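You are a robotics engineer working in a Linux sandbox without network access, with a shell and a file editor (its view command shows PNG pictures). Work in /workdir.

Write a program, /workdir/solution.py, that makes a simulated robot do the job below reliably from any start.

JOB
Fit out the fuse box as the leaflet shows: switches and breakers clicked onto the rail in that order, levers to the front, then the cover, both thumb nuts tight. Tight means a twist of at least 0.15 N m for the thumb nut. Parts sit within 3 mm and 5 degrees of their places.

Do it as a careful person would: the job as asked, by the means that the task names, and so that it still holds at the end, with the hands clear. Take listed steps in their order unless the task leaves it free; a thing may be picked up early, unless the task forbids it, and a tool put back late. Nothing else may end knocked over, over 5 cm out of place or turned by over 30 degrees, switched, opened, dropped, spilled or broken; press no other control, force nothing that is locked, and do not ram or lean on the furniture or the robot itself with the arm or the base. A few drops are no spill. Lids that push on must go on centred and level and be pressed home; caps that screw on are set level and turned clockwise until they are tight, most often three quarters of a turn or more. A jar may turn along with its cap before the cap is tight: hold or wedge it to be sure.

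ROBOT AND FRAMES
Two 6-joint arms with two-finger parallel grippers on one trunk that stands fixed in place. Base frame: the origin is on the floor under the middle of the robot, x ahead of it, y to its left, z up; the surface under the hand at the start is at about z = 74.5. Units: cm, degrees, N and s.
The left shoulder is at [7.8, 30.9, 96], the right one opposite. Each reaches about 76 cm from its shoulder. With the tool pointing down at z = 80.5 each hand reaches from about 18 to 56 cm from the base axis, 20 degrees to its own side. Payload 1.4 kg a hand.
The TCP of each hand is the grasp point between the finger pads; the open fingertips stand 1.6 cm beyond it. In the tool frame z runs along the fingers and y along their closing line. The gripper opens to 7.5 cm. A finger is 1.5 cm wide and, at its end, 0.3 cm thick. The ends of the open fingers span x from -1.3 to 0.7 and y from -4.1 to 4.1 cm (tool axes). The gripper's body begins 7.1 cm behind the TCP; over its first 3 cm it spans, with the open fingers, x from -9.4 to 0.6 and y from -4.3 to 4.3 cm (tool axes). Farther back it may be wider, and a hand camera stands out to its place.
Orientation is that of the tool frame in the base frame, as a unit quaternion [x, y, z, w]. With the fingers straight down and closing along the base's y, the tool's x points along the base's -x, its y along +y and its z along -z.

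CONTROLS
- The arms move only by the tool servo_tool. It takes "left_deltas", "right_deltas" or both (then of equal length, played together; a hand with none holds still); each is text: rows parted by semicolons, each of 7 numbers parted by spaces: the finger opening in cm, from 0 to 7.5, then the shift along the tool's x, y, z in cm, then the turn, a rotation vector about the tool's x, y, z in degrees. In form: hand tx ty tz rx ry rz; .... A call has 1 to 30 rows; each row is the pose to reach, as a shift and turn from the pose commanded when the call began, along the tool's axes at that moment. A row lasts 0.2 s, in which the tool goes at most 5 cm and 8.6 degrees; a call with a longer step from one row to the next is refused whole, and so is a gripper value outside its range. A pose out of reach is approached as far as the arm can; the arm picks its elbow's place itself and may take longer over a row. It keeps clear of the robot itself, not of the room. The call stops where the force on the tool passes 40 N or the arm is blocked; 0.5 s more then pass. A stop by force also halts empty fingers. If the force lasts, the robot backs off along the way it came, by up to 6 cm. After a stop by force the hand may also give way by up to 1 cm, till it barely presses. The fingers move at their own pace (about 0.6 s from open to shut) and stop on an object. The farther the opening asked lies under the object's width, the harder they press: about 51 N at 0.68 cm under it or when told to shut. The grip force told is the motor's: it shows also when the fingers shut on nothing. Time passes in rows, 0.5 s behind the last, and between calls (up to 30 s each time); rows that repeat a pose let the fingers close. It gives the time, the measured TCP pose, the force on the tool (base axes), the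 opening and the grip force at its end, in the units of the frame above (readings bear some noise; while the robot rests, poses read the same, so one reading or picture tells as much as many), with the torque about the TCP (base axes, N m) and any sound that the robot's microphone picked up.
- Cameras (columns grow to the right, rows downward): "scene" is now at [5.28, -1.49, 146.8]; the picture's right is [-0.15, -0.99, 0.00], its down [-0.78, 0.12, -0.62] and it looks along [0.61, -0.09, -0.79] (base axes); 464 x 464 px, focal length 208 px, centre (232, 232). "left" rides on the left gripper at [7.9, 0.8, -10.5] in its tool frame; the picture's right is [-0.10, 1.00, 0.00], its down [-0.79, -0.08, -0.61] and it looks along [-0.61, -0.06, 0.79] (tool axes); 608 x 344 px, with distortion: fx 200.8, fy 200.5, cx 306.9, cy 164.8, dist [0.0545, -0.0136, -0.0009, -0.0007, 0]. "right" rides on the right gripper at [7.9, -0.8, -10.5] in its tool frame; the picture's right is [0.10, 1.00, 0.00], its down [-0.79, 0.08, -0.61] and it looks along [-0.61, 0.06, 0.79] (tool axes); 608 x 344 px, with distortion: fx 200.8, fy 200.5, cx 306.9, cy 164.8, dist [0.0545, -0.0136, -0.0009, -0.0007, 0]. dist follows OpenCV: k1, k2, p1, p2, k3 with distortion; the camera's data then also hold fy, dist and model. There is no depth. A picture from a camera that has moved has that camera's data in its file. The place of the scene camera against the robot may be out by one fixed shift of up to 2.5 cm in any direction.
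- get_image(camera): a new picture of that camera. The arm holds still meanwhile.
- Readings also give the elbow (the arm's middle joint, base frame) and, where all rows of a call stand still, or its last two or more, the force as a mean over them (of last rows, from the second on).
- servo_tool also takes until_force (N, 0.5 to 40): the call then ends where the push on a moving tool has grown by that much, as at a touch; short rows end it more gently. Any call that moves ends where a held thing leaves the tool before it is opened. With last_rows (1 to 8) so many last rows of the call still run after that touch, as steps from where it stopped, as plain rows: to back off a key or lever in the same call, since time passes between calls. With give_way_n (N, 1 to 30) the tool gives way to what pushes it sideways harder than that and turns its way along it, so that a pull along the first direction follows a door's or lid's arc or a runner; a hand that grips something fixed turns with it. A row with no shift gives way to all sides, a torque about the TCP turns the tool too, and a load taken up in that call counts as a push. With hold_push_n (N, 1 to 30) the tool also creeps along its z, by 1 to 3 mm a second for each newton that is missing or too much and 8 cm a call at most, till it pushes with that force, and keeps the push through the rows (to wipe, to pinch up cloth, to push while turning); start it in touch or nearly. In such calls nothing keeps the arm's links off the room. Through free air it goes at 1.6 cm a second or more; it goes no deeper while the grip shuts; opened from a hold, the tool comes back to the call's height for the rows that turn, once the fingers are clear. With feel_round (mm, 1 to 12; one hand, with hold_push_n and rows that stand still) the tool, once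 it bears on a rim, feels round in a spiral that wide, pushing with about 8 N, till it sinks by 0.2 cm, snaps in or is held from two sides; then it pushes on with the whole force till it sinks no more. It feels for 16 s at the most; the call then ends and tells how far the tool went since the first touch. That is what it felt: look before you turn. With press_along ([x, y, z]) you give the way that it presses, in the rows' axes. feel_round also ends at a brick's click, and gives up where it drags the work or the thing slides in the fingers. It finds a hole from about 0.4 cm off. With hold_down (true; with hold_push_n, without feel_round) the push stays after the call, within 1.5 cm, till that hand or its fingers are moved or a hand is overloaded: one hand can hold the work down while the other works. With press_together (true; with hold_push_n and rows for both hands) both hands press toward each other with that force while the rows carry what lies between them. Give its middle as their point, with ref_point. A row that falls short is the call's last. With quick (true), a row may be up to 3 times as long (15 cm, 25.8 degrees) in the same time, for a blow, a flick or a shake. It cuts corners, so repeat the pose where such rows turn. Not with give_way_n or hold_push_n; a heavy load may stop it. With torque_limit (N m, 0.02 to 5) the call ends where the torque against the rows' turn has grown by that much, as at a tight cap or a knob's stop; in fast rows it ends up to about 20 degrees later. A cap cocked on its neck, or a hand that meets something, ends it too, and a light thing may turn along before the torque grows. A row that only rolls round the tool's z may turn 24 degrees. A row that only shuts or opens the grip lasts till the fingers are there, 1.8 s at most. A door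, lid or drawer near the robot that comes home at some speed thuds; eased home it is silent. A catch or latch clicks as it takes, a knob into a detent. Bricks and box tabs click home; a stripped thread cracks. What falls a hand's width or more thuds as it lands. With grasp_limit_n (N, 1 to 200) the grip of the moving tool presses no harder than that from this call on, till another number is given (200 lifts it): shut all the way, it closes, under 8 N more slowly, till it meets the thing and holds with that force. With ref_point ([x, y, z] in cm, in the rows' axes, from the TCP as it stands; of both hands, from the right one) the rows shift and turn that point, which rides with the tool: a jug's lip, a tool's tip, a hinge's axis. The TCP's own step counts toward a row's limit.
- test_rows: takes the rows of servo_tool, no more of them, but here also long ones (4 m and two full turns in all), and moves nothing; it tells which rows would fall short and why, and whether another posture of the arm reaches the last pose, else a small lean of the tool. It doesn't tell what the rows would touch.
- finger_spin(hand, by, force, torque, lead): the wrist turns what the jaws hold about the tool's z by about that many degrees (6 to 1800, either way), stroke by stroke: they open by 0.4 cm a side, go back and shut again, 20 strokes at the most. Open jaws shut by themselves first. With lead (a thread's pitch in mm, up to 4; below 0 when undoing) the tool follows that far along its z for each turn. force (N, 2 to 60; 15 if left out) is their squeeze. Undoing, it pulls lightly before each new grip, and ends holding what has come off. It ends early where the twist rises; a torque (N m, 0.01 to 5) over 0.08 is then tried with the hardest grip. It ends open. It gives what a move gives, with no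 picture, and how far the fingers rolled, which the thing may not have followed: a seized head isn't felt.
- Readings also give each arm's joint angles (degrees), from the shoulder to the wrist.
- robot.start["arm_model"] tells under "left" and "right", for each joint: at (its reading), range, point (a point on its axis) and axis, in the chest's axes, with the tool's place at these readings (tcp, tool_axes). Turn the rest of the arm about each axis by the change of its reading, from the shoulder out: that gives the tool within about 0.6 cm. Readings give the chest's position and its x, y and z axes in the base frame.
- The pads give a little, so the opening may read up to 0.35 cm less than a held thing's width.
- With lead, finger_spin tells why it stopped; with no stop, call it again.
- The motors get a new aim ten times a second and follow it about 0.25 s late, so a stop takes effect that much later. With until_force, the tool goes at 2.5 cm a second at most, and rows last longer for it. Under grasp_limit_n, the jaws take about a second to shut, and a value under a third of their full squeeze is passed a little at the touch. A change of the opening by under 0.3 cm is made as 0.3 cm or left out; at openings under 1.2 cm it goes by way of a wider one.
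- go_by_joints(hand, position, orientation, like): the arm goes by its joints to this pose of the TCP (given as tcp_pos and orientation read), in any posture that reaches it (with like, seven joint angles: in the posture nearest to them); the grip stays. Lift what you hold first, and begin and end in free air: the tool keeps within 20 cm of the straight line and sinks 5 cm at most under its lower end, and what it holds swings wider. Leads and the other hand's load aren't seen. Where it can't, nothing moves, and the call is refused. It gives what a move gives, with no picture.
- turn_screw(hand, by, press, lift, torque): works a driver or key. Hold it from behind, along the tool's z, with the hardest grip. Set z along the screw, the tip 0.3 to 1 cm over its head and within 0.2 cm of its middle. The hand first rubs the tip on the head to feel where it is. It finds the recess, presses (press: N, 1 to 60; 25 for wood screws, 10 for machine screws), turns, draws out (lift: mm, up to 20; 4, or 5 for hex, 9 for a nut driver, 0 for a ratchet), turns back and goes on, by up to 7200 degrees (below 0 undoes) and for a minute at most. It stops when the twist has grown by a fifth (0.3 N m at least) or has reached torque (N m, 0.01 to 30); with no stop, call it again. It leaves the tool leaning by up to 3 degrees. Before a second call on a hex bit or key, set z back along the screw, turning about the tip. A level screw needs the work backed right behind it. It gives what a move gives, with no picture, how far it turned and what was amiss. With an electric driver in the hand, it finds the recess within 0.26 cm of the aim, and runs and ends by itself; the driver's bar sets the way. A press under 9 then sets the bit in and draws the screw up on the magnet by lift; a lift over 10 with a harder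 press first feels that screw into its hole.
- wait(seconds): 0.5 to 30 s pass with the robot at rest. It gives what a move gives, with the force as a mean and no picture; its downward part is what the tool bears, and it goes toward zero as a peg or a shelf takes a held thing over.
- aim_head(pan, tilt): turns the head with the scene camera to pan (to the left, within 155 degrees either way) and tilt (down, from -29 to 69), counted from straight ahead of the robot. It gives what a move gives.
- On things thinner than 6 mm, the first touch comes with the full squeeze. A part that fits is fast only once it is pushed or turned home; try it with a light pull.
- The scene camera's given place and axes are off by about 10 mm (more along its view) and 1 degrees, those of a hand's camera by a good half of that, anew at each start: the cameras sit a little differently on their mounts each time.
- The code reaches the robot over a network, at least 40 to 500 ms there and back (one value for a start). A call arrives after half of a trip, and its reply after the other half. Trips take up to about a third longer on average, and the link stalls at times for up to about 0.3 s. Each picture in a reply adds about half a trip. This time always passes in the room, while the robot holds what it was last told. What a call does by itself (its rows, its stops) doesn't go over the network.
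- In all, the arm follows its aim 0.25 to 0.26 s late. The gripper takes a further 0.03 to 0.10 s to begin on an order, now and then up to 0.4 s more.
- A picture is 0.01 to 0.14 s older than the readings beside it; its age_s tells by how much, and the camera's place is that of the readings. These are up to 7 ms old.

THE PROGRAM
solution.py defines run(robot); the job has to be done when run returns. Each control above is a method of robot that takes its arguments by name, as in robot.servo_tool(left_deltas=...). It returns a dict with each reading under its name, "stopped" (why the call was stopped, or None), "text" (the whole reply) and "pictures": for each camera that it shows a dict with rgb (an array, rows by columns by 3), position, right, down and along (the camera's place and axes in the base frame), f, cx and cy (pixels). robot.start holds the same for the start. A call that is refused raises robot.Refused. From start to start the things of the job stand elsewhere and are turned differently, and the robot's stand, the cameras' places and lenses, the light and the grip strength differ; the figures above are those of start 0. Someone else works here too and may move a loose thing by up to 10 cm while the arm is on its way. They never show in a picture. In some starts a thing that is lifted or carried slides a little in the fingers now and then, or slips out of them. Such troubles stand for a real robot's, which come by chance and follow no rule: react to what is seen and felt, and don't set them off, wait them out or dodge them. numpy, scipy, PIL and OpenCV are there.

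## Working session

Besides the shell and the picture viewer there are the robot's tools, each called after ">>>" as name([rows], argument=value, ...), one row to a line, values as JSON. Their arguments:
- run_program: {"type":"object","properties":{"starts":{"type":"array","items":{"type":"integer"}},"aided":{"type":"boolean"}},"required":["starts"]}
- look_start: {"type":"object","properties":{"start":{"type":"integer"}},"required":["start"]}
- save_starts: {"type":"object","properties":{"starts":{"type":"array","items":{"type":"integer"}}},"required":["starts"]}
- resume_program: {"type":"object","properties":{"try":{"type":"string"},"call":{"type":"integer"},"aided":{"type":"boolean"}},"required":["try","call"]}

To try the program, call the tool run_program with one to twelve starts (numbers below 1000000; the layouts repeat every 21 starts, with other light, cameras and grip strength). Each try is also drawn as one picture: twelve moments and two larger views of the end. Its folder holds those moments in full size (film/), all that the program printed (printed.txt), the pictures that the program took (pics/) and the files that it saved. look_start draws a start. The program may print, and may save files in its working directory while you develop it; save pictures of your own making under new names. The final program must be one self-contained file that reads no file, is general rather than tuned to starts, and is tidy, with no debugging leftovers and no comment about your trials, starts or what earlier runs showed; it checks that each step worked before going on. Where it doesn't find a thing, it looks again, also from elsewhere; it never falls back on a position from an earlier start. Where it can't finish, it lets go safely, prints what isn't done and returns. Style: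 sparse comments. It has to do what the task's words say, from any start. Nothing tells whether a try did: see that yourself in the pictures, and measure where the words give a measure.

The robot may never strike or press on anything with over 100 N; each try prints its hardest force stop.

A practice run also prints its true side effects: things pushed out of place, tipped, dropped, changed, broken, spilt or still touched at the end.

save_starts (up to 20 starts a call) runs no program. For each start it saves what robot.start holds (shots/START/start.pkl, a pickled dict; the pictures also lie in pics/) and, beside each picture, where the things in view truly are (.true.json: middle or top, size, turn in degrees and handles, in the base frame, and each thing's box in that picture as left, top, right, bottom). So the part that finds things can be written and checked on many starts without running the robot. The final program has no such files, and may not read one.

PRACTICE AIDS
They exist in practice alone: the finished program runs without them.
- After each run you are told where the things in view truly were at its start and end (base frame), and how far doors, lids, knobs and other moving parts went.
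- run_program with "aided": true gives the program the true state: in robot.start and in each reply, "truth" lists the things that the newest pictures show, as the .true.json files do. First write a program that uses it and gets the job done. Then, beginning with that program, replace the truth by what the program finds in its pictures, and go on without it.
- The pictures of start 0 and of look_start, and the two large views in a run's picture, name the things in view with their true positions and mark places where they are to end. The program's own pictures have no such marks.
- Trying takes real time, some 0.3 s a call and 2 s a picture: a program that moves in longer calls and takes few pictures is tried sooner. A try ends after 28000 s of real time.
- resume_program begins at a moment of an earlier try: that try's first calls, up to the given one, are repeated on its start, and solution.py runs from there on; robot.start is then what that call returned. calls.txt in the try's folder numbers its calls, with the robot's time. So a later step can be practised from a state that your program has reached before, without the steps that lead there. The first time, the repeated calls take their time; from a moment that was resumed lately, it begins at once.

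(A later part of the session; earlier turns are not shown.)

```bash
cd /workdir && ls && wc -l src/*.py && cat tools/b.sh && ls runs 2>/dev/null | tail -20
```

```text
exp
pics
runs
shots
solution.py
src
start0
tools
v
   93 src/a_geom.py
  109 src/b_shape.py
   78 src/c_models.py
   75 src/d_grips.py
  216 src/d_view.py
   59 src/e_hand.py
   76 src/f_belief.py
  185 src/g_arm.py
   94 src/h_see.py
   74 src/i_move.py
  189 src/i_search.py
  116 src/j_plan.py
  157 src/k_handle.py
  319 src/m_job.py
 1840 total
#!/bin/bash
cd /workdir; cat src/[a-z]_*.py exp/lib.py exp/$1.py > solution.py; python3 -m pyflakes solution.py 2>/dev/null; python3 -c "import ast;ast.parse(open('solution.py').read())"
019_start26
019_start27
019_start28
019_start31
019_start33
019_start36
020_start26
020_start27
021_start26
021_start27
021_start28
021_start31
021_start33
021_start36
022_start26
022_start28
022_start29
022_start33
022_start35
022_start36
```

```bash
cd /workdir && cat src/m_job.py
```

```text
# ---------------------------------------------------------------- the job

WORK_X, WORK_Y = 38.0, -2.0  # both arms reach the whole box here
NUT_TORQUE = 0.22


class Job(Handler):
    def __init__(self, robot):
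        super().__init__(robot)
        self.home, self.rolled, self.fumbles = None, 0, 0
        self.seats = {part: shift(0, slot_y(part.tint), RAIL_TOP - GROOVE) for part in self.breakers}
        self.seats.update({nut: shift(0, y, RIM + PLATE) for nut, y in zip(self.nuts, (-STUD_Y, STUD_Y))})
        self.seats[self.cover] = shift(z=RIM)

    def goal(self, thing):
        return self.box.T @ self.seats[thing]

    def over(self, thing, height, aside=0.0):
        """The tool pose that holds a part over its place."""
        return self.goal(thing) @ shift(0, -aside, height) @ inv(thing.T)

    def offset(self, thing):
        return inv(self.goal(thing)) @ thing.place

    def sits(self, thing, *within):
        offset = self.offset(thing)
        turned = tilt_of(offset) / 3 if thing in self.nuts else apart(offset, np.eye(4))[1]
        return np.all(np.abs(offset[:3, 3]) < within) and turned < 4

    def fasten(self, thing):
        """From here on the part counts as a piece of the box."""
        self.box.shape = self.box.shape.joined(thing.shape, self.seats[thing][:3, 3])
        self.box.weight += thing.weight
        thing.T = None

    def survey(self, box):
        self.home, self.fixtures = None, self.fixtures[:1]
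        for arm in self.arms:
            if arm.busy:
                self.park(arm)
        rough = dict(zip((box, self.rack, self.tray), self.overview(next(self.pans))))
        for thing, T in rough.items():
            self.put(thing, T, spreads(3, 3, 0.03, 0.1, 0.1, 3))
        self.find(box.middle, box, looks=5)
        for board in (self.rack, self.tray):
            self.put(board, shift(*box.T[:3, 3] - rough[box][:3, 3]) @ rough[board], spreads(1, 1, 0.03, 0.1, 0.1, 2))
        self.fence(box.T[:3, 3])
        self.find(carry(self.tray.T, COVER_ON_BOARD), self.cover, looks=6)
        self.home = box.T
        for part in self.breakers:
            part.last_seen = self.rack.middle + 5 * Z
        for nut in self.nuts:
            nut.last_seen = carry(self.tray.T, (-10, 0, 2))
        self.find_nuts()

    def fence(self, middle):
        """Keeps the hands off the leaflet, which leans back behind the box, and out of the room beyond the boards."""
        right, left = sorted(board.T[1, 3] - middle[1] for board in (self.rack, self.tray))
        zones = ((-55, 40), (right - 60, right - 20), (0, 25)), ((0, 40), (left + 25, left + 60), (0, 18))
        self.fixtures += [(Shape([(*zone, WHITE)]), shift(*middle)) for zone in zones]
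        self.fixtures.append((Shape([((0, 25), (-28, 35), (0, 31), WHITE)]), shift(*middle + 14 * X) @ spin(Y, 23)))

    def find_nuts(self):
        with contextlib.suppress(Setback):
            self.find(np.mean([nut.last_seen for nut in self.nuts], axis=0), *self.nuts, looks=6)
            # A nut that lies gets the nearer stud.
            seats = sorted((self.seats[nut] for nut in self.nuts), key=lambda seat: apart(self.box.T @ seat, self.tray.T))
            self.seats.update(zip(sorted(self.nuts, key=lambda nut: -tilt_of(nut.T)), seats))

    def review(self, thing, arm=None):
        """Looks at a thing from above, and searches for it if it is not where it should be."""
        if thing.T is not None:
            looker = arm or self.free_arm(thing.middle)
            self.travel(looker, self.vantage(looker, thing.middle, 26), 7.5)
            with contextlib.suppress(Setback):
                return self.check(looker, thing)
        self.find(thing.last_seen, thing, arm=arm)

    def fetch_box(self, box):
        place = np.array([WORK_X, min(WORK_Y, carry(self.rack.T, self.rack.shape.skin)[:, 1].min() - 17), TABLE_Z])
        for slack in (1, 1.3, 2):
            if np.all(np.abs([*(box.T[:3, 3] - place)[:2], yaw_of(box.T)]) < slack * np.array([1.5, 1.8, 5])):
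                break
            self.drag_box(place)
            self.review(box)
        self.find(box.middle, box, arm=self.free_arm(self.rack.middle))
        with contextlib.suppress(Setback):
            self.find(self.breakers[0].last_seen, *sorted(self.breakers, key=lambda part: part.tint == "black"), looks=8)

    def return_box(self, box):
        for _ in range(8):
            x, y, _ = self.home[:3, 3] + (-0.5, 0.5, 0) - box.T[:3, 3]
            if abs(y) > 2.1:
                self.push_box(90 * np.sign(y), abs(y) / np.ceil(abs(y) / 13))
            elif x > 2.1:
                self.push_box(0, x / np.ceil(x / 13))
            else:
                return
            self.review(box)
        raise Setback("the box did not get back to its place")

    def next_move(self, thing):
        """The plan for a part; where there is none, or it keeps failing, the part is shifted for another try."""
        try:
            if self.fumbles > 1 and tilt_of(thing.place) > 20:
                raise Setback(f"the {thing.name} lies awkwardly")
            yaws = range(0, 360, 15) if thing in self.nuts else [0]
            return Plan(self, thing, [self.goal(thing) @ spin(Z, yaw) for yaw in yaws])
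        except Setback:
            self.fumbles = 0
            (self.lay_aside if thing.holder else self.rake)(thing)
            raise

    def bring(self, thing):
        """Gets a part into a grip from which it can be fitted."""
        for _ in range(12):
            plan = self.next_move(thing)
            if not thing.holder:
                self.fumbles += 1
                self.pick(thing, plan.arm, plan.grip, plan.opening)
                self.fumbles = 0
                (self.check if plan.arrives else self.look)(plan.arm, thing)
            elif plan.arrives:
                self.seats[thing] = inv(self.box.T) @ plan.next_pose
                return thing.holder
            else:
                self.set_down(thing, plan.next_pose)
        raise Setback(f"no good grip on the {thing.name}")

    def snapped(self):
        return any("snap" in arm.heard for arm in self.arms)

    def fit_breaker(self, part):
        if not (self.snapped() and self.sits(part, 0.3, 0.3, 0.3)):
            arm = self.bring(part)
            self.left.heard = self.right.heard = ""
            self.check_facing(arm, part)
            self.lower_breaker(arm, part)
            self.press_breaker(arm, part)
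        if part.holder:
            self.release(part.holder)
        self.fasten(part)
        self.left.heard = self.right.heard = ""

    def check_facing(self, arm, part):
        view, prior, turned = self.picture(arm), np.linalg.inv(spreads(0.1, 0.1, 0.1, 1, 1, 1)), part.T @ spin(Z, 180)
        forward, backward = (Fit(view, part.shape, arm.camera.tool @ T, (), prior).merit for T in (part.T, turned))
        if backward > forward + 0.2:
            part.T = turned
            raise Setback(f"the {part.name} is held back to front")

    def lower_breaker(self, arm, part):
        """Brings it down a little to the right of its place, and slides it down its left neighbour."""
        self.travel(arm, self.over(part, 8, 1))
        self.check(arm, part, self.box)
        arm.move(self.over(part, 6, 1), self.over(part, 4, 0.8))
        arm.settle(self.over(part, 3.4, 0.6), part.T[:3, 3], 0.2, 2)
        self.check(arm, part, self.box)
        height = 3.1 if part is self.breakers[-1] else 1.2
        arm.settle(self.over(part, height, 0.3), part.T[:3, 3], 0.15)
        back, left, foot = self.goal(part)[:3, (0, 1, 3)].T
        arm.move(self.over(part, height), force=left, at=foot + (height + 1.5) * Z, pace=0.5)
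        arm.move(self.over(part, 0), force=left - 2.5 * Z, at=foot + 3 * Z, pace=0.4, rest=1)
        self.check(arm, part, self.box)
        if not self.sits(part, 0.2, 0.25, 0.3):
            arm.push(self.over(part, 0), [2 * k * back + 2 * left - 3 * Z for k in (1, -1, 0)], foot, pace=0.4, rest=1)
            self.check(arm, part, self.box)
        if not self.sits(part, 0.25, 0.3, 0.36):
            raise Setback(f"the {part.name} did not drop onto the rail")

    def press_breaker(self, arm, part):
        left, foot = self.goal(part)[:3, (1, 3)].T
        with contextlib.suppress(Setback):
            for force in (20, 28, 35):
                if not self.snapped():
                    arm.push(self.over(part, 0), [0.5 * left - force * Z], foot, rest=2)
        arm.push(self.over(part, 0), [-2 * Z], foot)
        if not self.snapped():
            raise Setback(f"the {part.name} did not click")

    def lower_onto_studs(self, thing, heights, seated):
        """Lines a part up from some heights, and lets it down till it is no higher than seated."""
        arm = self.bring(thing)
        self.travel(arm, self.over(thing, 4.5))
        self.check(arm, thing, self.box)
        # Lower down, a nut's glossy top can't be told from the switches behind it.
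        watched = [self.box] if thing in self.nuts else [thing, self.box]
        for height in heights:
            arm.settle(self.over(thing, height), thing.T[:3, 3], 0.08)
            self.check(arm, *watched)
        if not self.sits(thing, 0.25, 0.25, 3):
            raise Setback(f"the {thing.name} is not lined up")
        middle = self.goal(thing)[:3, 3]
        arm.move(self.over(thing, seated / 2), force=-2 * Z, at=middle, pace=0.3, rest=2)
        self.check(arm, *watched)
        for size in (1.5, 2.5):
            if not self.sits(thing, 0.3, 0.3, seated):
                circle = [(size * np.cos(a), size * np.sin(a), -1) for a in range(8)]
                arm.push(self.over(thing, seated / 2), circle + [-2 * Z], middle, pace=0.5, rest=2)
                self.check(arm, *watched)
        if not self.sits(thing, 0.35, 0.35, seated + 0.1):
            raise Setback(f"the {thing.name} did not go onto its stud")
        self.release(arm)
        self.check(arm, thing, self.box)

    def fit_cover(self, cover):
        def seated():
            return not cover.holder and self.sits(cover, 0.3, 0.3, 0.3) and tilt_of(self.offset(cover)) < 1.8

        if not seated():
            self.lower_onto_studs(cover, (2.8, 1.9, 1.9), 0.2)
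        if not seated():
            raise Setback("the cover is not down")
        self.fasten(cover)
        self.find_nuts()

    def fit_nut(self, nut):
        if nut.holder or not self.sits(nut, 0.35, 0.35, 0.9):
            self.rolled = 0
            self.lower_onto_studs(nut, (1.8, 1.55), 0.8)
        if not self.sits(nut, 0.35, 0.35, 0.9):
            raise Setback("the nut did not stay on its stud")
        self.tighten(nut)
        self.fasten(nut)

    def tighten(self, nut):
        """Turns until the torque has been reached twice at the foot of the thread; backs off if it binds before."""
        def tool(height):
            height += KNURL + np.clip(self.offset(nut)[2, 3], 0, 0.7)
            return self.box.T @ pinch(self.seats[nut][:3, 3] + height * Z, pointing(yaw))

        arm = self.free_arm(nut.middle)
        out = nut.middle - arm.links.base
        yaw = np.arctan2(out[1], out[0]) / DEG
        self.travel(arm, tool(4), 4.5)
        self.check(arm, nut, self.box)
        stops = jams = 0
        for _ in range(10):
            arm.settle(tool(0), within=0.1)
            rolled, stopped = arm.twist(720, NUT_TORQUE, 30 if stops else 18)
            self.rolled += rolled
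            arm.move(shift(z=3) @ arm.tool, tool(3), opening=4.5)
            self.check(arm, nut, self.box)
            down = self.offset(nut)[2, 3] < (0.32 if self.rolled > 1440 else 0.08)
            stops += stopped and down
            jams = jams + 1 if stopped and not down else 0
            if stops == 2:
                return
            if jams == 3:
                arm.settle(tool(0))
                arm.twist(-360, 2 * NUT_TORQUE, 30)
                break
        raise Setback("the nut did not run down its thread")

    def recover(self, thing):
        for arm in self.arms:
            if arm.busy:
                self.mishaps.append(arm.tool)
                with contextlib.suppress(Setback):
                    self.withdraw(arm)
        if self.home is None:
            return
        if thing.holder and not self.look(thing.holder, thing):
            self.lay_aside(thing)
        if thing is self.box or self.box in self.doubted or self.box.T is None:
            self.review(self.box)
        if thing.grips and not thing.holder:
            if thing.T is not None and not self.sits(thing, 0.4, 0.4, 0.9):
                thing.T = None
            self.review(thing)

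    def lay_aside(self, thing):
        """Lets go of a part just over a free spot."""
        arm, spot = thing.holder, free_spots(self, thing)[0]
        lowest = carry(thing.place, thing.shape.skin)[:, 2].min()
        tool = shift(*(spot - thing.middle)[:2], spot[2] - lowest) @ arm.tool
        self.travel(arm, shift(z=3) @ tool)
        arm.move(arm.links.leaned(shift(z=0.3) @ tool), pace=0.5)
        self.release(arm, 1.5)

    def persist(self, step, thing, tries=14):
        self.mishaps = []
        for attempt in range(tries):
            try:
                if attempt or thing.T is None:
                    self.recover(thing)
                step(thing)
                return True
            except (Setback, self.robot.Refused) as trouble:
                print(f"{thing.name}, try {attempt + 1}: {trouble}")
        return False

    def stand_clear(self):
        for arm in self.arms:
            for step in (self.withdraw, lambda arm: arm.held and self.lay_aside(arm.held), self.park):
                if arm.busy or arm.held:
                    with contextlib.suppress(Setback, self.robot.Refused):
                        step(arm)

    def work(self):
        steps = [("find the fuse box", self.survey, self.box), ("draw the box near", self.fetch_box, self.box)]
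        steps += [(f"fit the {part.name}", self.fit_breaker, part) for part in self.breakers]
        steps += [("fit the cover", self.fit_cover, self.cover)]
        steps += [(f"tighten the {which} nut", self.fit_nut, nut) for which, nut in zip(("first", "second"), self.nuts)]
        while steps and self.persist(*steps[0][1:]):
            steps.pop(0)
        undone = [what for what, _, _ in steps]
        if undone:
            self.stand_clear()
        if self.home is not None and not self.persist(self.return_box, self.box):
            undone.append("put the box back")
        self.stand_clear()
        print("Not done: " + "; ".join(undone) if undone else "The fuse box is fitted out.")


def run(robot):
    Job(robot).work()
```

```bash
cd /workdir && cat src/[a-z]_*.py > solution.py && python3 -m pyflakes solution.py; wc solution.py; awk 'length>125' solution.py | wc -l; grep -n "truth\|open(\|pickle" solution.py; sed -n 1,420p solution.py
```

```text
 1840 11336 93279 solution.py
6
"""Fits out the fuse box: switches and breakers, cover, thumb nuts. Lengths are in cm."""
import contextlib
import functools
import itertools
import re

import cv2
import numpy as np
from scipy.linalg import block_diag
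from scipy.ndimage import percentile_filter
from scipy.spatial.transform import Rotation

X, Y, Z = np.eye(3)
DEG = np.pi / 180
TABLE_Z = 74.5


class Setback(Exception):
    """A step went otherwise than planned."""


# ---------------------------------------------------------------- poses

def unit(v):
    return v / (np.linalg.norm(v, axis=-1, keepdims=True) + 1e-12)


def pose(turn=None, place=(0, 0, 0)):
    T = np.eye(4)
    if turn is not None:
        T[:3, :3] = turn
    T[:3, 3] = place
    return T


def rot(vector):
    return cv2.Rodrigues(np.asarray(vector, float))[0]


def rotvec(turn):
    return Rotation.from_matrix(turn).as_rotvec()


def shift(x=0.0, y=0.0, z=0.0):
    return pose(None, (x, y, z))


def spin(axis, degrees, about=(0, 0, 0)):
    turn = rot(np.asarray(axis) * degrees * DEG)
    return pose(turn, about - turn @ about)


def inv(T):
    return pose(T[:3, :3].T, -T[:3, :3].T @ T[:3, 3])


def carry(T, points):
    return np.asarray(points, float) @ T[:3, :3].T + T[:3, 3]


def carry_each(poses, points):
    return points @ poses[:, :3, :3].transpose(0, 2, 1) + poses[:, None, :3, 3]


def nudged(T, step):
    """T shifted by step[:3] and turned about its own origin by step[3:], in the outer axes."""
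    return pose(rot(step[3:]) @ T[:3, :3], T[:3, 3] + step[:3])


def gap(T, goal):
    return np.r_[goal[:3, 3] - T[:3, 3], rotvec(goal[:3, :3] @ T[:3, :3].T)]


def apart(T, goal):
    step = gap(T, goal)
    return np.linalg.norm(step[:3]), np.linalg.norm(step[3:]) / DEG


def yaw_of(T):
    return np.arctan2(T[1, 0] - T[0, 1], T[0, 0] + T[1, 1]) / DEG


def tilt_of(T):
    return np.arccos(np.clip(T[2, 2], -1, 1)) / DEG


def standing(x, y, z, yaw=0.0):
    return shift(x, y, z) @ spin(Z, yaw)


def pointing(yaw=0.0, lean=0.0):
    """A tool that points down, its fingers swung away from the camera by lean."""
    return spin(Z, yaw) @ spin(Y, 180 - lean)


# ---------------------------------------------------------------- solid models

class Shape:
    """Blocks and upright cylinders, each given as (x range, y range, z range, colour, is round)."""

    def __init__(self, solids, spacing=0.45):
        self.solids = solids
        spans = np.sort(np.array([s[:3] for s in solids], float), axis=2)
        self.lo, self.hi = spans[:, :, 0], spans[:, :, 1]
        self.colour = np.array([s[3] for s in solids], float)
        self.round = np.array([len(s) > 4 for s in solids])
        self.spacing, self.coarseness = spacing, np.sqrt(spacing / 0.45)
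        marks = [m for i in range(len(solids)) for m in self._fixed_marks(i)]
        self.marks = np.array(marks)
        self.skin = self.points(self.marks)
        self.middle = (self.lo.min(0) + self.hi.max(0)) / 2

    def _steps(self, length):
        n = max(1, int(round(length / self.spacing / (1 + length / 25))))
        return (np.arange(n) + 0.5) / n

    def _fixed_marks(self, i):
        """Rows of: solid, place within its bounds (0 to 1), direction of the edge."""
        size = self.hi[i] - self.lo[i]
        levels = (1,) if size[2] < 0.05 else (0, 1)
        if self.round[i]:
            for a, w in itertools.product(2 * np.pi * self._steps(max(2.8, np.pi * size[0])), levels):
                yield i, 0.5 + np.cos(a) / 2, 0.5 + np.sin(a) / 2, w, -np.sin(a), np.cos(a), 0
            return
        for side, w in itertools.product((0, 1), levels):
            yield from ((i, t, side, w, 1, 0, 0) for t in self._steps(size[0]))
            yield from ((i, side, t, w, 0, 1, 0) for t in self._steps(size[1]))
            if size[2] > 0.35:
                yield from ((i, side, w, t, 0, 0, 1) for t in self._steps(size[2]))

    def marks_from(self, eye):
        marks = [self.marks]
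        for i in np.flatnonzero(self.round & (self.hi[:, 2] - self.lo[:, 2] > 0.35)):
            size = self.hi[i] - self.lo[i]
            to = (eye - self.lo[i] - size / 2)[:2]
            half = np.arccos(min(1.0, size[0] / 2 / (np.linalg.norm(to) + 1e-9)))
            for a in np.arctan2(to[1], to[0]) + np.array([-half, half]):
                marks.append([(i, 0.5 + np.cos(a) / 2, 0.5 + np.sin(a) / 2, t, 0, 0, 1)
                              for t in self._steps(size[2])])
        return np.vstack(marks)

    def points(self, marks):
        i = marks[:, 0].astype(int)
        return self.lo[i] + marks[:, 1:4] * (self.hi[i] - self.lo[i])

    def joined(self, other, offset):
        moved = [(*np.add(solid[:3], np.array(offset)[:, None]), *solid[3:]) for solid in other.solids]
        return Shape(self.solids + moved, self.spacing)

    def distance(self, points, most):
        """Signed distance of points from the shape, told up to most."""
        found = np.full(len(points), float(most))
        near = np.flatnonzero(((points > self.lo.min(0) - most) & (points < self.hi.max(0) + most)).all(1))
        for lo, hi, is_round in zip(self.lo, self.hi, self.round):
            if len(near) and hi[2] - lo[2] > 0.03:
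                off, half = np.abs(points[near] - (lo + hi) / 2), (hi - lo) / 2
                out = np.c_[np.hypot(off[:, 0], off[:, 1]), off[:, 2]] - half[1:] if is_round else off - half
                away = np.linalg.norm(np.maximum(out, 0), axis=1) + np.minimum(out.max(1), 0)
                found[near] = np.minimum(found[near], away)
        return found

    def cast(self, eye, rays):
        """For each ray: how far along it the first solid lies, that solid, and the face's axis."""
        n = len(rays)
        depth, solid, face = np.full(n, np.inf), np.zeros(n, int), np.zeros(n, int)
        slope = 1 / np.where(np.abs(rays) < 1e-9, 1e-9, rays)
        a, b = (self.lo.min(0) - eye) * slope, (self.hi.max(0) - eye) * slope
        some = np.flatnonzero(np.minimum(a, b).max(1) <= np.maximum(a, b).min(1))
        if not len(some):
            return depth, solid, face
        rays, slope = rays[some], slope[some].T[:, :, None].astype(np.float32)
        a = (self.lo - eye).T[:, None].astype(np.float32) * slope
        b = (self.hi - eye).T[:, None].astype(np.float32) * slope
        near, far = np.minimum(a, b), np.maximum(a, b)
        r = self.round
        if r.any():
            off = eye[:2] - (self.lo[r, :2] + self.hi[r, :2]) / 2
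            square = (rays[:, :2] ** 2).sum(1)[:, None] + 1e-12
            mid = -rays[:, :2] @ off.T / square
            rest = mid ** 2 - ((off ** 2).sum(1) - (self.hi[r, 0] - self.lo[r, 0]) ** 2 / 4) / square
            half = np.where(rest > 0, np.sqrt(np.abs(rest)), -1)
            near[:2, :, r], far[:2, :, r] = mid - half, mid + half
        enter = near.max(0)
        enter[(enter > far.min(0)) | (enter <= 0)] = np.inf
        first, each = enter.argmin(1), np.arange(len(some))
        depth[some], solid[some], face[some] = enter[each, first], first, near[:, each, first].argmax(0)
        return depth, solid, face


def cast_all(bodies, rays, favour=0.0):
    """Depth, colour and face normal along camera rays; bodies are (shape, pose in the camera).

    The first body still shows where it has sunk by favour into another.
    """
    depth = np.full(len(rays), 1e4)
    colour, normal = np.tile(np.array(TABLE, float), (len(rays), 1)), np.zeros((len(rays), 3))
    for k, (shape, T) in enumerate(bodies):
        t, solid, face = shape.cast(inv(T)[:3, 3], rays @ T[:3, :3])
        t += favour * (k > 0)
        hit = t < depth
        depth[hit], colour[hit], normal[hit] = t[hit], shape.colour[solid[hit]], T[:3, :3].T[face[hit]]
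    return depth, colour, normal


# ---------------------------------------------------------------- the parts
# Origins lie under the middle; x points to the back (away from the levers), y to the left.

TABLE, WHITE, WOOD, DARK = (125, 125, 125), (160, 158, 153), (165, 135, 95), (50, 50, 52)
GREY, STEEL, BRASS, BLACK = (85, 85, 88), (150, 150, 152), (150, 112, 40), (35, 35, 35)
TINTS = {"red": (185, 50, 45), "orange": (215, 120, 40), "purple": (130, 70, 165), "yellow": (210, 175, 40),
         "blue": (45, 90, 175), "black": (50, 50, 50), "green": (50, 150, 75)}
WIDTHS = {name: 3.6 if name in ("red", "orange") else 1.8 for name in TINTS}
LEAFLET_ORDER = ("red", "orange", "purple", "yellow", "blue", "black", "green")

SHOULDER, NOSE, HALF_NOSE, GROOVE = 4.82, 6.43, 2.25, 0.45
RAIL_TOP, RIM, STUD_TOP, STUD_Y = 2.52, 7.07, 8.5, 11.8
PLATE, BAR_X, BAR_TOP = 0.3, 4.47, 1.9
COVER_ON_BOARD = (2, 0, 2.1)
KNURL, NUT_TOP, NUT_RADIUS, SHANK_RADIUS = 2.2, 2.88, 1.18, 0.78


def span(half, middle=0.0):
    return middle - half, middle + half


def disc(x, y, radius, heights, colour):
    return span(radius, x), span(radius, y), heights, colour, True


def slot_y(name):
    before = sum(WIDTHS[other] for other in LEAFLET_ORDER[:LEAFLET_ORDER.index(name)])
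    return sum(WIDTHS.values()) / 2 - before - WIDTHS[name] / 2


def box_shape():
    solids = [(span(9), span(15), (0, 1.5), WOOD), (span(7.2), span(13.2), (1.5, 1.8), WHITE),
              (span(1.75), span(9.5), (RAIL_TOP - 0.04, RAIL_TOP), STEEL)]
    solids += [(span(0.25), span(0.6, 2.5 * k), span(0.01, RAIL_TOP), DARK) for k in range(-3, 4)]
    for k, tint in ((1, (30, 90, 45)), (-1, (27, 54, 105))):
        solids += [(span(0.15, 7.35 * k), span(13.5), (1.5, RIM), WHITE),
                   (span(7.2), span(0.15, 13.35 * k), (1.5, RIM), WHITE),
                   (span(2.07), (8.18 * k, 8.95 * k), (RAIL_TOP, 4.5), GREY),
                   disc(0, STUD_Y * k, 0.7, (1.8, RIM), WHITE), disc(0, STUD_Y * k, 0.2, (RIM, STUD_TOP), STEEL),
                   ((5.74, 6.98), (k, 9 * k), (1.8, 2.7), tint), ((6.1, 6.98), (1.35 * k, 8.55 * k), (2.7, 3.12), BRASS)]
    return Shape(solids)


def cover_shape():
    plate, face = (0, PLATE), span(0.01, PLATE)
    solids = [(span(0.6, BAR_X), span(5.95), (PLATE, BAR_TOP), GREY), (span(0.6, -6), span(4.5), face, (200, 180, 70))]
    solids += [((-3.48, -2.9), span(WIDTHS[name] / 2 - 0.11, slot_y(name)), face, TINTS[name]) for name in TINTS]
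    for k in (1, -1):
        solids += [((2.34 * k, 7.5 * k), span(13.5), plate, WHITE), (span(2.34), (8.23 * k, 13.5 * k), plate, WHITE),
                   disc(0, STUD_Y * k, 0.3, face, DARK)]
    return Shape(solids)


def breaker_shape(name):
    half = WIDTHS[name] / 2 - 0.06
    solids = [(span(4.1), span(half), (GROOVE, SHOULDER), WHITE), (span(HALF_NOSE), span(half), (SHOULDER, NOSE), WHITE),
              ((-1.5, -0.7), span(half - 0.16), (NOSE, 7.2), TINTS[name]),
              ((0.96, 2.12), span(half - 0.04), span(0.01, NOSE), TINTS[name])]
    for k in (1, -1):
        solids.append(((1.8 * k, 4.1 * k), span(half), (0, GROOVE), WHITE))
        solids += [disc(3.2 * k, y, 0.3, span(0.01, SHOULDER), DARK) for y in ((-0.9, 0.9) if half > 1 else (0,))]
    return Shape(solids)


def nut_shape():
    return Shape([disc(0, 0, NUT_RADIUS, (1.6, 2.68), BLACK), disc(0, 0, 1, (1.38, NUT_TOP), BLACK),
                  disc(0, 0, SHANK_RADIUS, (0, 1.38), BLACK)], spacing=0.12)


def breaker_board_shape():
    return Shape([(span(11), span(11), (0, 0.7), WOOD)]
                 + [(span(1.72, x), span(10.5), (0.7, 1.6), WOOD) for x in (-5.8, 5.8)])


def cover_board_shape():
    return Shape([(span(10), span(14.5), (0, 0.9), WOOD)])


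# ---------------------------------------------------------------- the hand, and the ways to grip the parts

PAD = np.array([0, 0, 0.75])
FINGERTIP = np.array([[0.82, 0, 1.62], [-0.66, 0, 1.63], [-1.4, 0, 0.85]])


@functools.lru_cache(None)
def hand_points(opening):
    """Points all over the hand, and the extra room that each should have."""
    points = []
    for back in (-1.6, -1.3, -0.9, -0.5, 0, 0.5, 1, 1.7, 2.4, 3.4, 4.5, 5.8):
        heel = np.interp(back, (-1.6, 2.4, 4.5), (-0.66, -4.44, -9))
        thickness = np.interp(back, (-1.6, 0.66, 4, 5.2), (0.3, 0.73, 2.1, 2.5))
        points += [(x, side * (opening / 2 + y), -back)
                   for x in np.linspace(heel, 0.75, 6 + int(back)) for y in (0, thickness) for side in (1, -1)]
    points += itertools.product(np.linspace(-9.4, 0.7, 5), (-4.5, -1.5, 1.5, 4.5), (-7,))
    points += itertools.product((-9.4, 0.7), (-4.5, 0, 4.5), (-10, -14, -19, -25))
    points += [(x, y, z) for x, z in ((9.6, -9.2), (11, -11), (6.2, -11.8), (7.6, -13.6)) for y in (-2.6, 0, 2.6)]
    points = np.array(points)
    return points, 0.05 * np.linalg.norm(points * (1, 0, 1) - PAD, axis=1)


class Grip:
    """T is the tool's pose in the part's frame; a part can be fitted only from a final grip."""

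    def __init__(self, T, width, cost, final=False, skew=0.0):
        self.T, self.width, self.cost, self.final = T, width, cost, final
        self.taking = T @ spin(X, skew, PAD)


def pinch(point, turn):
    return shift(*point) @ turn @ shift(*-PAD)


def free_of(shape, grips):
    return [g for g in grips if shape.distance(carry(g.T, hand_points(g.width + 0.3)[0]), 1).min() > 0.05]


@functools.lru_cache(None)
def breaker_grips(width):
    grips = []
    for yaw, lean, y in itertools.product((-90, 90), (-65, -55, -45, -30, -15, 0, 12, 20, 28, 36, 45, 55, 65), (-0.4, 0, 0.4)):
        T = pinch((0, y, 0), pointing(yaw, lean))
        T = shift(z=SHOULDER + 0.17 - carry(T, FINGERTIP)[:, 2].min()) @ T
        grips.append(Grip(T, 2 * HALF_NOSE, abs(lean - 12) / 30 + abs(y) / 2, -16 < lean < 46))
    for yaw, lean in itertools.product((0, 180), range(-180, 180, 15)):
        for x, z in ((0, 4.6), (0, 2.8), (2.6, 3.2), (-2.6, 3.2)):
            grips.append(Grip(pinch((x, 0, z), pointing(yaw, lean)), width - 0.12, 0.3 + abs(x) / 3 + (z < 4) / 3))
        for x, low, high in ((0.7, GROOVE, NOSE), (3.2, 0, SHOULDER), (-3.2, 0, SHOULDER)):
            for y in {width / 2 - 1.25, 1.25 - width / 2}:
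                grips.append(Grip(pinch((x, y, (low + high) / 2), spin(X, 90) @ pointing(yaw, lean)), high - low, 1.5))
    return free_of(breaker_shape(next(name for name in WIDTHS if WIDTHS[name] == width)), grips)


def cover_grips():
    return [Grip(pinch((BAR_X, 0, PLATE + 1.05 + (abs(lean) + abs(skew)) / 90), pointing(yaw, lean)), 1.2,
                 abs(lean) / 30 + abs(skew) / 6, True, skew)
            for yaw, lean, skew in itertools.product((-90, 90), range(-20, 31, 10), range(-20, 21, 5))]


def nut_grips():
    """By the knurl, by the shank or end to end. A nut that lay goes onto its stud with the hand nearly level."""
    grips, shallow = [], shift(z=-0.4)
    for yaw in range(0, 360, 15):
        for lean in (*range(-180, 180, 10), -65):
            final = -11 < lean < 31 or -76 < lean < -59
            grips.append(Grip(pinch((0, 0, KNURL), pointing(yaw, lean)), 2 * NUT_RADIUS, abs(lean) / 90, final))
        for k in (1, -1):
            grips += [Grip(pinch((0, 0, KNURL), pointing(yaw, 80 * k)) @ shallow, 2 * NUT_RADIUS, 2),
                      Grip(pinch((0, 0, NUT_TOP / 2), spin(Z, yaw) @ spin(X, 90 * k)) @ shift(z=-0.55), NUT_TOP, 3)]
            grips += [Grip(pinch((0, 0, z), pointing(yaw, lean * k)) @ shallow, 2 * SHANK_RADIUS, 3)
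                      for z, lean in ((0.45, 90), (0.15, 140))]
    return grips


# ---------------------------------------------------------------- pictures

class View:
    """A picture as an ideal pinhole camera would have taken it."""

    def __init__(self, picture):
        image = np.asarray(picture["rgb"], np.float32)
        h, w = image.shape[:2]
        self.f, self.centre = picture["f"], np.array([picture["cx"], picture["cy"]]) - 0.5
        self.free = np.ones((h, w), np.uint8)
        if picture.get("dist") is not None:
            ideal = np.array([[self.f, 0, self.centre[0]], [0, self.f, self.centre[1]], [0, 0, 1]])
            lens = ideal.copy()
            lens[1, 1] = picture.get("fy", self.f)
            maps = cv2.initUndistortRectifyMap(lens, np.asarray(picture["dist"], float), None, ideal, (w, h), cv2.CV_32FC1)
            image = cv2.remap(image, *maps, cv2.INTER_CUBIC, borderMode=cv2.BORDER_REPLICATE)
            self.free = cv2.remap(self.free, *maps, cv2.INTER_NEAREST)
        self.free = cv2.erode(self.free, np.ones((5, 5), np.uint8), borderValue=0)
        self.image, self.blurs = self._balanced(np.clip(image, 0, 255)), {}

    @staticmethod
    def _balanced(image):
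        pixels = cv2.blur(image, (5, 5))[::4, ::4].reshape(-1, 3)
        pixels = pixels[pixels.mean(1) >= np.median(pixels.mean(1))] + 1
        tints = pixels / pixels.mean(1, keepdims=True)
        cast = np.median(tints, axis=0)
        for _ in range(3):
            off = np.linalg.norm(tints - cast, axis=1)
            cast = tints[off <= np.median(off)].mean(0)
        return (image * (140 / np.median(pixels) / cast)).astype(np.float32)

    def blurred(self, sigma):
        return cv2.GaussianBlur(self.image, (0, 0), sigma) @ OPPONENT

    def likeness(self):
        """How much each pixel has of its plainest tint, and how much whiter it is than most of what is round it."""
        colours = self.blurred(1.0)
        light, hue, maps = colours[..., 0], colours[..., 1:], {}
        for name, colour in TINTS.items():
            a, b = unit((colour @ OPPONENT)[1:])
            maps[name] = (hue @ (a, b) - 2.5 * np.abs(hue @ (-b, a))) / (light + 30)
        maps["black"] = 1 - (light + 1.5 * np.linalg.norm(hue, axis=2)) / 130
        most = np.max(list(maps.values()), axis=0).clip(0)
        maps = {name: np.float32(like * (like >= most)) for name, like in maps.items()}
        white = np.where(self.free, light - 1.5 * np.linalg.norm(hue, axis=2), 140) / 130
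        around = percentile_filter(cv2.blur(white, (8, 8))[4::8, 4::8], 70, 15)
        return {**maps, "white": np.maximum(white - cv2.resize(around, white.shape[::-1]) - 0.1, 0) * self.free}

    def gradients(self, blur):
        """Changes of colour across and down the picture, without the soft ones of shadows."""
        if blur not in self.blurs:
            image = (self.blurred(0.8 * blur) - 0.8 * self.blurred(2.5 * blur)) * (2.5 * blur + 1)
            self.blurs[blur] = np.float32(np.gradient(image, axis=(1, 0)))
        return self.blurs[blur]

    def pixels(self, points):
        return self.f * points[..., :2] / np.maximum(points[..., 2:], 0.5) + self.centre

    def rays(self, pixels):
        pixels = np.asarray(pixels, float)
        return np.concatenate([(pixels - self.centre) / self.f, np.ones(pixels.shape[:-1] + (1,))], -1)
python3.13: No module named pyflakes
```

>>> run_program(starts=[40,41,42,43,44,45])

```text
start 40: the program ran to its end; ended at 1286 s after 545 calls; force stops 0; side effects: none; picture: runs/023_start40/film.png
truly, at the start (base frame, cm): fuse box cover middle [53.5, -40.5, 77.5], turned -90.0 degrees; red main switch middle [58.6, 32.0, 79.3], turned -85.0 degrees; orange safety switch middle [57.4, 46.9, 79.3], turned -85.0 degrees; purple breaker middle [46.7, 35.5, 79.3], turned -85.0 degrees; yellow breaker middle [45.7, 47.0, 79.3], turned -85.0 degrees; blue breaker middle [58.0, 39.5, 79.3], turned -85.0 degrees; black breaker middle [47.2, 30.0, 79.3], turned -85.0 degrees; green breaker middle [46.2, 41.3, 79.3], turned -85.0 degrees; thumb nut middle [43.0, -35.5, 76.8], turned -90.0 degrees; thumb nut middle [43.0, -45.5, 76.8], turned -90.0 degrees; fuse box middle [54.0, -7.5, 78.8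], turned -90.0 degrees; breaker board middle [52.2, 39.0, 75.3], turned -85.0 degrees
truly, at the end (base frame, cm): fuse box cover middle [53.3, -6.3, 82.6], turned -91.0 degrees; red main switch middle [53.3, 0.0, 80.2], turned -91.0 degrees; orange safety switch middle [53.3, -3.6, 80.2], turned -91.0 degrees; purple breaker middle [53.3, -6.3, 80.2], turned -91.0 degrees; yellow breaker middle [53.2, -8.1, 80.2], turned -91.0 degrees; blue breaker middle [53.2, -9.9, 80.2], turned -91.0 degrees; black breaker middle [53.2, -11.7, 80.2], turned -91.0 degrees; green breaker middle [53.2, -13.5, 80.2], turned -91.0 degrees; thumb nut middle [53.4, 5.5, 83.4], turned -146.0 degrees; thumb nut middle [53.1, -18.1, 83.4], turned -43.0 degrees; cover board middle [51.5, -40.5, 75.5], turned -90.0 degrees; breaker board middle [52.2, 39.0, 75.3], turned -85.0 degrees
truly, parts that move: vice handle turns from 0 (shut) to 4900 (open) degrees: 0 at the start, 0 to 0 on the way, 0 at the end; vice jaw slides from -2 (shut) to 55 (open) mm: -2 at the start, -2 to -2 on the way, -2 at the end
cover, try 1: the cover is not where it should be
The fuse box is fitted out.

start 41: the program ran to its end; ended at 1265 s after 513 calls; force stops 0; side effects: none; picture: runs/023_start41/film.png
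truly, at the start (base frame, cm): fuse box cover middle [53.5, -45.5, 77.5], turned -90.0 degrees; red main switch middle [59.7, 25.7, 79.3], turned -89.0 degrees; orange safety switch middle [59.5, 40.7, 79.3], turned -89.0 degrees; purple breaker middle [48.0, 30.0, 79.3], turned -89.0 degrees; yellow breaker middle [47.9, 41.5, 79.3], turned -89.0 degrees; blue breaker middle [59.6, 33.2, 79.3], turned -89.0 degrees; black breaker middle [48.1, 24.5, 79.3], turned -89.0 degrees; green breaker middle [48.0, 35.8, 79.3], turned -89.0 degrees; thumb nut middle [43.0, -40.5, 76.8], turned -90.0 degrees; thumb nut middle [43.0, -50.5, 76.8], turned -90.0 degrees; fuse box middle [54.0, -12.5, 78.8], turned -90.0 degrees; breaker board middle [53.8, 33.1, 75.3], turned -89.0 degrees; cover board middle [51.5, -45.5, 75.5], turned -90.0 degrees
truly, at the end (base frame, cm): fuse box cover middle [53.3, -10.4, 82.6], turned -90.0 degrees; red main switch middle [53.4, -4.1, 80.2], turned -91.0 degrees; orange safety switch middle [53.4, -7.7, 80.2], turned -91.0 degrees; purple breaker middle [53.4, -10.4, 80.2], turned -90.0 degrees; yellow breaker middle [53.4, -12.2, 80.2], turned -90.0 degrees; blue breaker middle [53.4, -14.0, 80.2], turned -90.0 degrees; black breaker middle [53.3, -15.8, 80.2], turned -90.0 degrees; green breaker middle [53.3, -17.6, 80.2], turned -90.0 degrees; thumb nut middle [53.5, 1.4, 83.4], turned 63.0 degrees; thumb nut middle [53.3, -22.2, 83.4], turned -44.0 degrees; cover board middle [51.5, -45.5, 75.5], turned -90.0 degrees; breaker board middle [53.7, 33.1, 75.3], turned -89.0 degrees
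truly, parts that move: vice handle turns from 0 (shut) to 4900 (open) degrees: 0 at the start, 0 to 0 on the way, 0 at the end; vice jaw slides from -2 (shut) to 55 (open) mm: -2 at the start, -2 to -2 on the way, -2 at the end
The fuse box is fitted out.

start 42: the program ran to its end; ended at 1664 s after 674 calls; force stops 0; side effects: none; picture: runs/023_start42/film.png
truly, at the start (base frame, cm): fuse box cover middle [53.5, -55.5, 77.5], turned -90.0 degrees; red main switch middle [60.1, 17.3, 79.3], turned -84.0 degrees; orange safety switch middle [58.6, 32.2, 79.3], turned -84.0 degrees; purple breaker middle [48.1, 20.7, 79.3], turned -84.0 degrees; yellow breaker middle [47.0, 32.1, 79.3], turned -84.0 degrees; blue breaker middle [59.3, 24.8, 79.3], turned -84.0 degrees; black breaker middle [48.6, 15.2, 79.3], turned -84.0 degrees; green breaker middle [47.5, 26.4, 79.3], turned -84.0 degrees; thumb nut middle [43.0, -50.5, 76.8], turned -90.0 degrees; thumb nut middle [43.0, -60.5, 76.8], turned -90.0 degrees; breaker board middle [53.6, 24.2, 75.3], turned -84.0 degrees; cover board middle [51.5, -55.5, 75.5], turned -90.0 degrees; vice handle middle [59.3, 64.0, 77.7], turned to 0.0 degrees (shut 0.0, open 4900.0)
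truly, at the end (base frame, cm): fuse box cover middle [53.9, -19.4, 82.6], turned -91.0 degrees; red main switch middle [53.9, -13.2, 80.2], turned -91.0 degrees; orange safety switch middle [53.9, -16.8, 80.2], turned -91.0 degrees; purple breaker middle [53.8, -19.5, 80.2], turned -91.0 degrees; yellow breaker middle [53.8, -21.3, 80.2], turned -91.0 degrees; blue breaker middle [53.8, -23.1, 80.2], turned -91.0 degrees; black breaker middle [53.7, -24.9, 80.2], turned -91.0 degrees; green breaker middle [53.7, -26.7, 80.2], turned -91.0 degrees; thumb nut middle [53.6, -31.3, 83.4], turned -47.0 degrees; thumb nut middle [54.0, -7.7, 83.4], turned -17.0 degrees; cover board middle [51.5, -55.5, 75.5], turned -90.0 degrees; breaker board middle [53.5, 24.2, 75.3], turned -84.0 degrees; fuse box middle [53.8, -19.5, 78.8], turned -91.0 degrees; vice handle middle [59.3, 64.0, 77.7], turned to 0.0 degrees (shut 0.0, open 4900.0)
truly, parts that move: vice handle turns from 0 (shut) to 4900 (open) degrees: 0 at the start, 0 to 0 on the way, 0 at the end; vice jaw slides from -2 (shut) to 55 (open) mm: -2 at the start, -2 to -2 on the way, -2 at the end
blue part, try 1: the blue part is not where it should be
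blue part, try 2: the blue part is not where it should be
blue part, try 3: the blue part is not where it should be
blue part, try 4: the blue part is not where it should be
blue part, try 5: the blue part is not where it should be
blue part, try 6: the blue part is not where it should be
blue part, try 7: the blue part is not where it should be
blue part, try 8: the blue part is not where it should be
The fuse box is fitted out.

start 43: the program ran to its end; ended at 1654 s after 629 calls; force stops 0; side effects: none; picture: runs/023_start43/film.png
truly, at the start (base frame, cm): fuse box cover middle [49.3, -36.0, 77.5], turned -92.0 degrees; red main switch middle [51.6, 36.5, 79.3], turned -91.0 degrees; orange safety switch middle [52.0, 51.5, 79.3], turned -91.0 degrees; purple breaker middle [40.1, 41.3, 79.3], turned -91.0 degrees; yellow breaker middle [40.4, 52.8, 79.3], turned -91.0 degrees; blue breaker middle [51.8, 44.0, 79.3], turned -91.0 degrees; black breaker middle [40.0, 35.8, 79.3], turned -91.0 degrees; green breaker middle [40.3, 47.1, 79.3], turned -91.0 degrees; thumb nut middle [37.6, -30.5, 76.6], turned -171.0 degrees; thumb nut middle [35.0, -42.9, 75.6], turned 179.0 degrees; fuse box middle [49.0, -2.5, 78.8], turned -90.0 degrees; breaker board middle [46.0, 44.1, 75.3], turned -91.0 degrees; cover board middle [47.3, -35.9, 75.5], turned -92.0 degrees
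truly, at the end (base frame, cm): fuse box cover middle [47.9, -1.7, 82.6], turned -90.0 degrees; red main switch middle [48.0, 4.5, 80.2], turned -90.0 degrees; orange safety switch middle [48.0, 0.9, 80.2], turned -90.0 degrees; purple breaker middle [48.0, -1.8, 80.2], turned -90.0 degrees; yellow breaker middle [48.0, -3.6, 80.2], turned -90.0 degrees; blue breaker middle [48.0, -5.4, 80.2], turned -90.0 degrees; black breaker middle [47.9, -7.2, 80.2], turned -90.0 degrees; green breaker middle [47.9, -9.0, 80.2], turned -90.0 degrees; thumb nut middle [47.9, -13.6, 83.4], turned -78.0 degrees; thumb nut middle [48.0, 10.0, 83.4], turned -43.0 degrees; breaker board middle [46.0, 44.2, 75.3], turned -91.0 degrees; cover board middle [47.3, -35.9, 75.5], turned -92.0 degrees; polishing rag middle [38.2, -82.9, 96.1], its own corners [[24.5, -96.2, 96.1], [50.5, -96.6, 96.1], [51.3, -70.4, 96.1], [25.2, -69.9, 96.1]], 100% lying open
truly, parts that move: vice handle turns from 0 (shut) to 4900 (open) degrees: 0 at the start, 0 to 0 on the way, 0 at the end; vice jaw slides from -2 (shut) to 55 (open) mm: -2 at the start, -2 to -2 on the way, -2 at the end
black part, try 1: the black part left the fingers
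black part, try 2: the black part left the fingers
The fuse box is fitted out.

start 44: the program ran to its end; ended at 1409 s after 520 calls; force stops 0; side effects: none; picture: runs/023_start44/film.png
truly, at the start (base frame, cm): fuse box cover middle [53.5, -46.5, 77.5], turned -90.0 degrees; red main switch middle [59.0, 26.5, 79.3], turned -94.0 degrees; orange safety switch middle [60.0, 41.4, 79.3], turned -94.0 degrees; purple breaker middle [47.8, 31.7, 79.3], turned -94.0 degrees; yellow breaker middle [48.5, 43.2, 79.3], turned -94.0 degrees; blue breaker middle [59.5, 33.9, 79.3], turned -94.0 degrees; black breaker middle [47.4, 26.2, 79.3], turned -94.0 degrees; green breaker middle [48.1, 37.5, 79.3], turned -94.0 degrees; thumb nut middle [43.0, -41.5, 76.8], turned -90.0 degrees; thumb nut middle [43.6, -48.2, 76.6], turned 0.0 degrees; cover board middle [51.5, -46.5, 75.5], turned -90.0 degrees; breaker board middle [53.7, 34.3, 75.3], turned -94.0 degrees
truly, at the end (base frame, cm): fuse box cover middle [53.3, -11.5, 82.6], turned -92.0 degrees; red main switch middle [53.4, -5.1, 80.2], turned -91.0 degrees; orange safety switch middle [53.3, -8.7, 80.2], turned -91.0 degrees; purple breaker middle [53.2, -11.4, 80.2], turned -91.0 degrees; yellow breaker middle [53.2, -13.2, 80.2], turned -91.0 degrees; blue breaker middle [53.2, -15.0, 80.2], turned -91.0 degrees; black breaker middle [53.1, -16.8, 80.2], turned -91.0 degrees; green breaker middle [53.1, -18.6, 80.2], turned -91.0 degrees; thumb nut middle [53.5, 0.4, 83.4], turned -150.0 degrees; thumb nut middle [53.0, -23.2, 83.4], turned -74.0 degrees; cover board middle [51.5, -46.5, 75.5], turned -90.0 degrees; breaker board middle [53.7, 34.3, 75.3], turned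 -94.0 degrees
truly, parts that move: vice handle turns from 0 (shut) to 4900 (open) degrees: 0 at the start, 0 to 0 on the way, 0 at the end; vice jaw slides from -2 (shut) to 55 (open) mm: -2 at the start, -2 to -2 on the way, -2 at the end
The fuse box is fitted out.

start 45: the program ran to its end; ended at 1547 s after 588 calls; force stops 0; side effects: none; picture: runs/023_start45/film.png
truly, at the start (base frame, cm): fuse box cover middle [54.6, -36.5, 77.5], turned -91.0 degrees; red main switch middle [58.8, 36.7, 79.3], turned -90.0 degrees; orange safety switch middle [58.9, 51.7, 79.3], turned -90.0 degrees; purple breaker middle [47.2, 41.3, 79.3], turned -90.0 degrees; yellow breaker middle [47.3, 52.8, 79.3], turned -90.0 degrees; blue breaker middle [58.9, 44.2, 79.3], turned -90.0 degrees; black breaker middle [47.2, 35.8, 79.3], turned -90.0 degrees; green breaker middle [47.3, 47.1, 79.3], turned -90.0 degrees; thumb nut middle [44.2, -31.3, 76.8], turned -91.0 degrees; thumb nut middle [42.4, -41.2, 76.6], turned 80.0 degrees; cover board middle [52.6, -36.4, 75.5], turned -91.0 degrees; breaker board middle [53.1, 44.3, 75.3], turned -90.0 degrees; polishing rag middle [43.2, -82.9, 96.1], its own corners [[29.5, -96.2, 96.1], [55.5, -96.6, 96.1], [56.3, -70.4, 96.1], [30.2, -69.9, 96.1]], 100% lying open
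truly, at the end (base frame, cm): fuse box cover middle [53.1, -1.6, 82.6], turned -92.0 degrees; red main switch middle [53.3, 4.8, 80.2], turned -91.0 degrees; orange safety switch middle [53.2, 1.2, 80.2], turned -91.0 degrees; purple breaker middle [53.1, -1.5, 80.2], turned -91.0 degrees; yellow breaker middle [53.1, -3.3, 80.2], turned -91.0 degrees; blue breaker middle [53.0, -5.1, 80.2], turned -91.0 degrees; black breaker middle [53.0, -6.9, 80.2], turned -91.0 degrees; green breaker middle [53.0, -8.7, 80.2], turned -91.0 degrees; thumb nut middle [53.4, 10.3, 83.4], turned 53.0 degrees; thumb nut middle [52.9, -13.3, 83.4], turned -92.0 degrees; cover board middle [52.6, -36.4, 75.5], turned -91.0 degrees; breaker board middle [53.1, 44.3, 75.3], turned -90.0 degrees; polishing rag middle [43.2, -82.9, 96.1], its own corners [[29.5, -96.2, 96.1], [55.5, -96.6, 96.1], [56.3, -70.4, 96.1], [30.2, -69.9, 96.1]], 100% lying open
truly, parts that move: vice handle turns from 0 (shut) to 4900 (open) degrees: 0 at the start, 0 to 0 on the way, 0 at the end; vice jaw slides from -2 (shut) to 55 (open) mm: -2 at the start, -2 to -2 on the way, -2 at the end
green part, try 1: the green part left the fingers
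The fuse box is fitted out.
```

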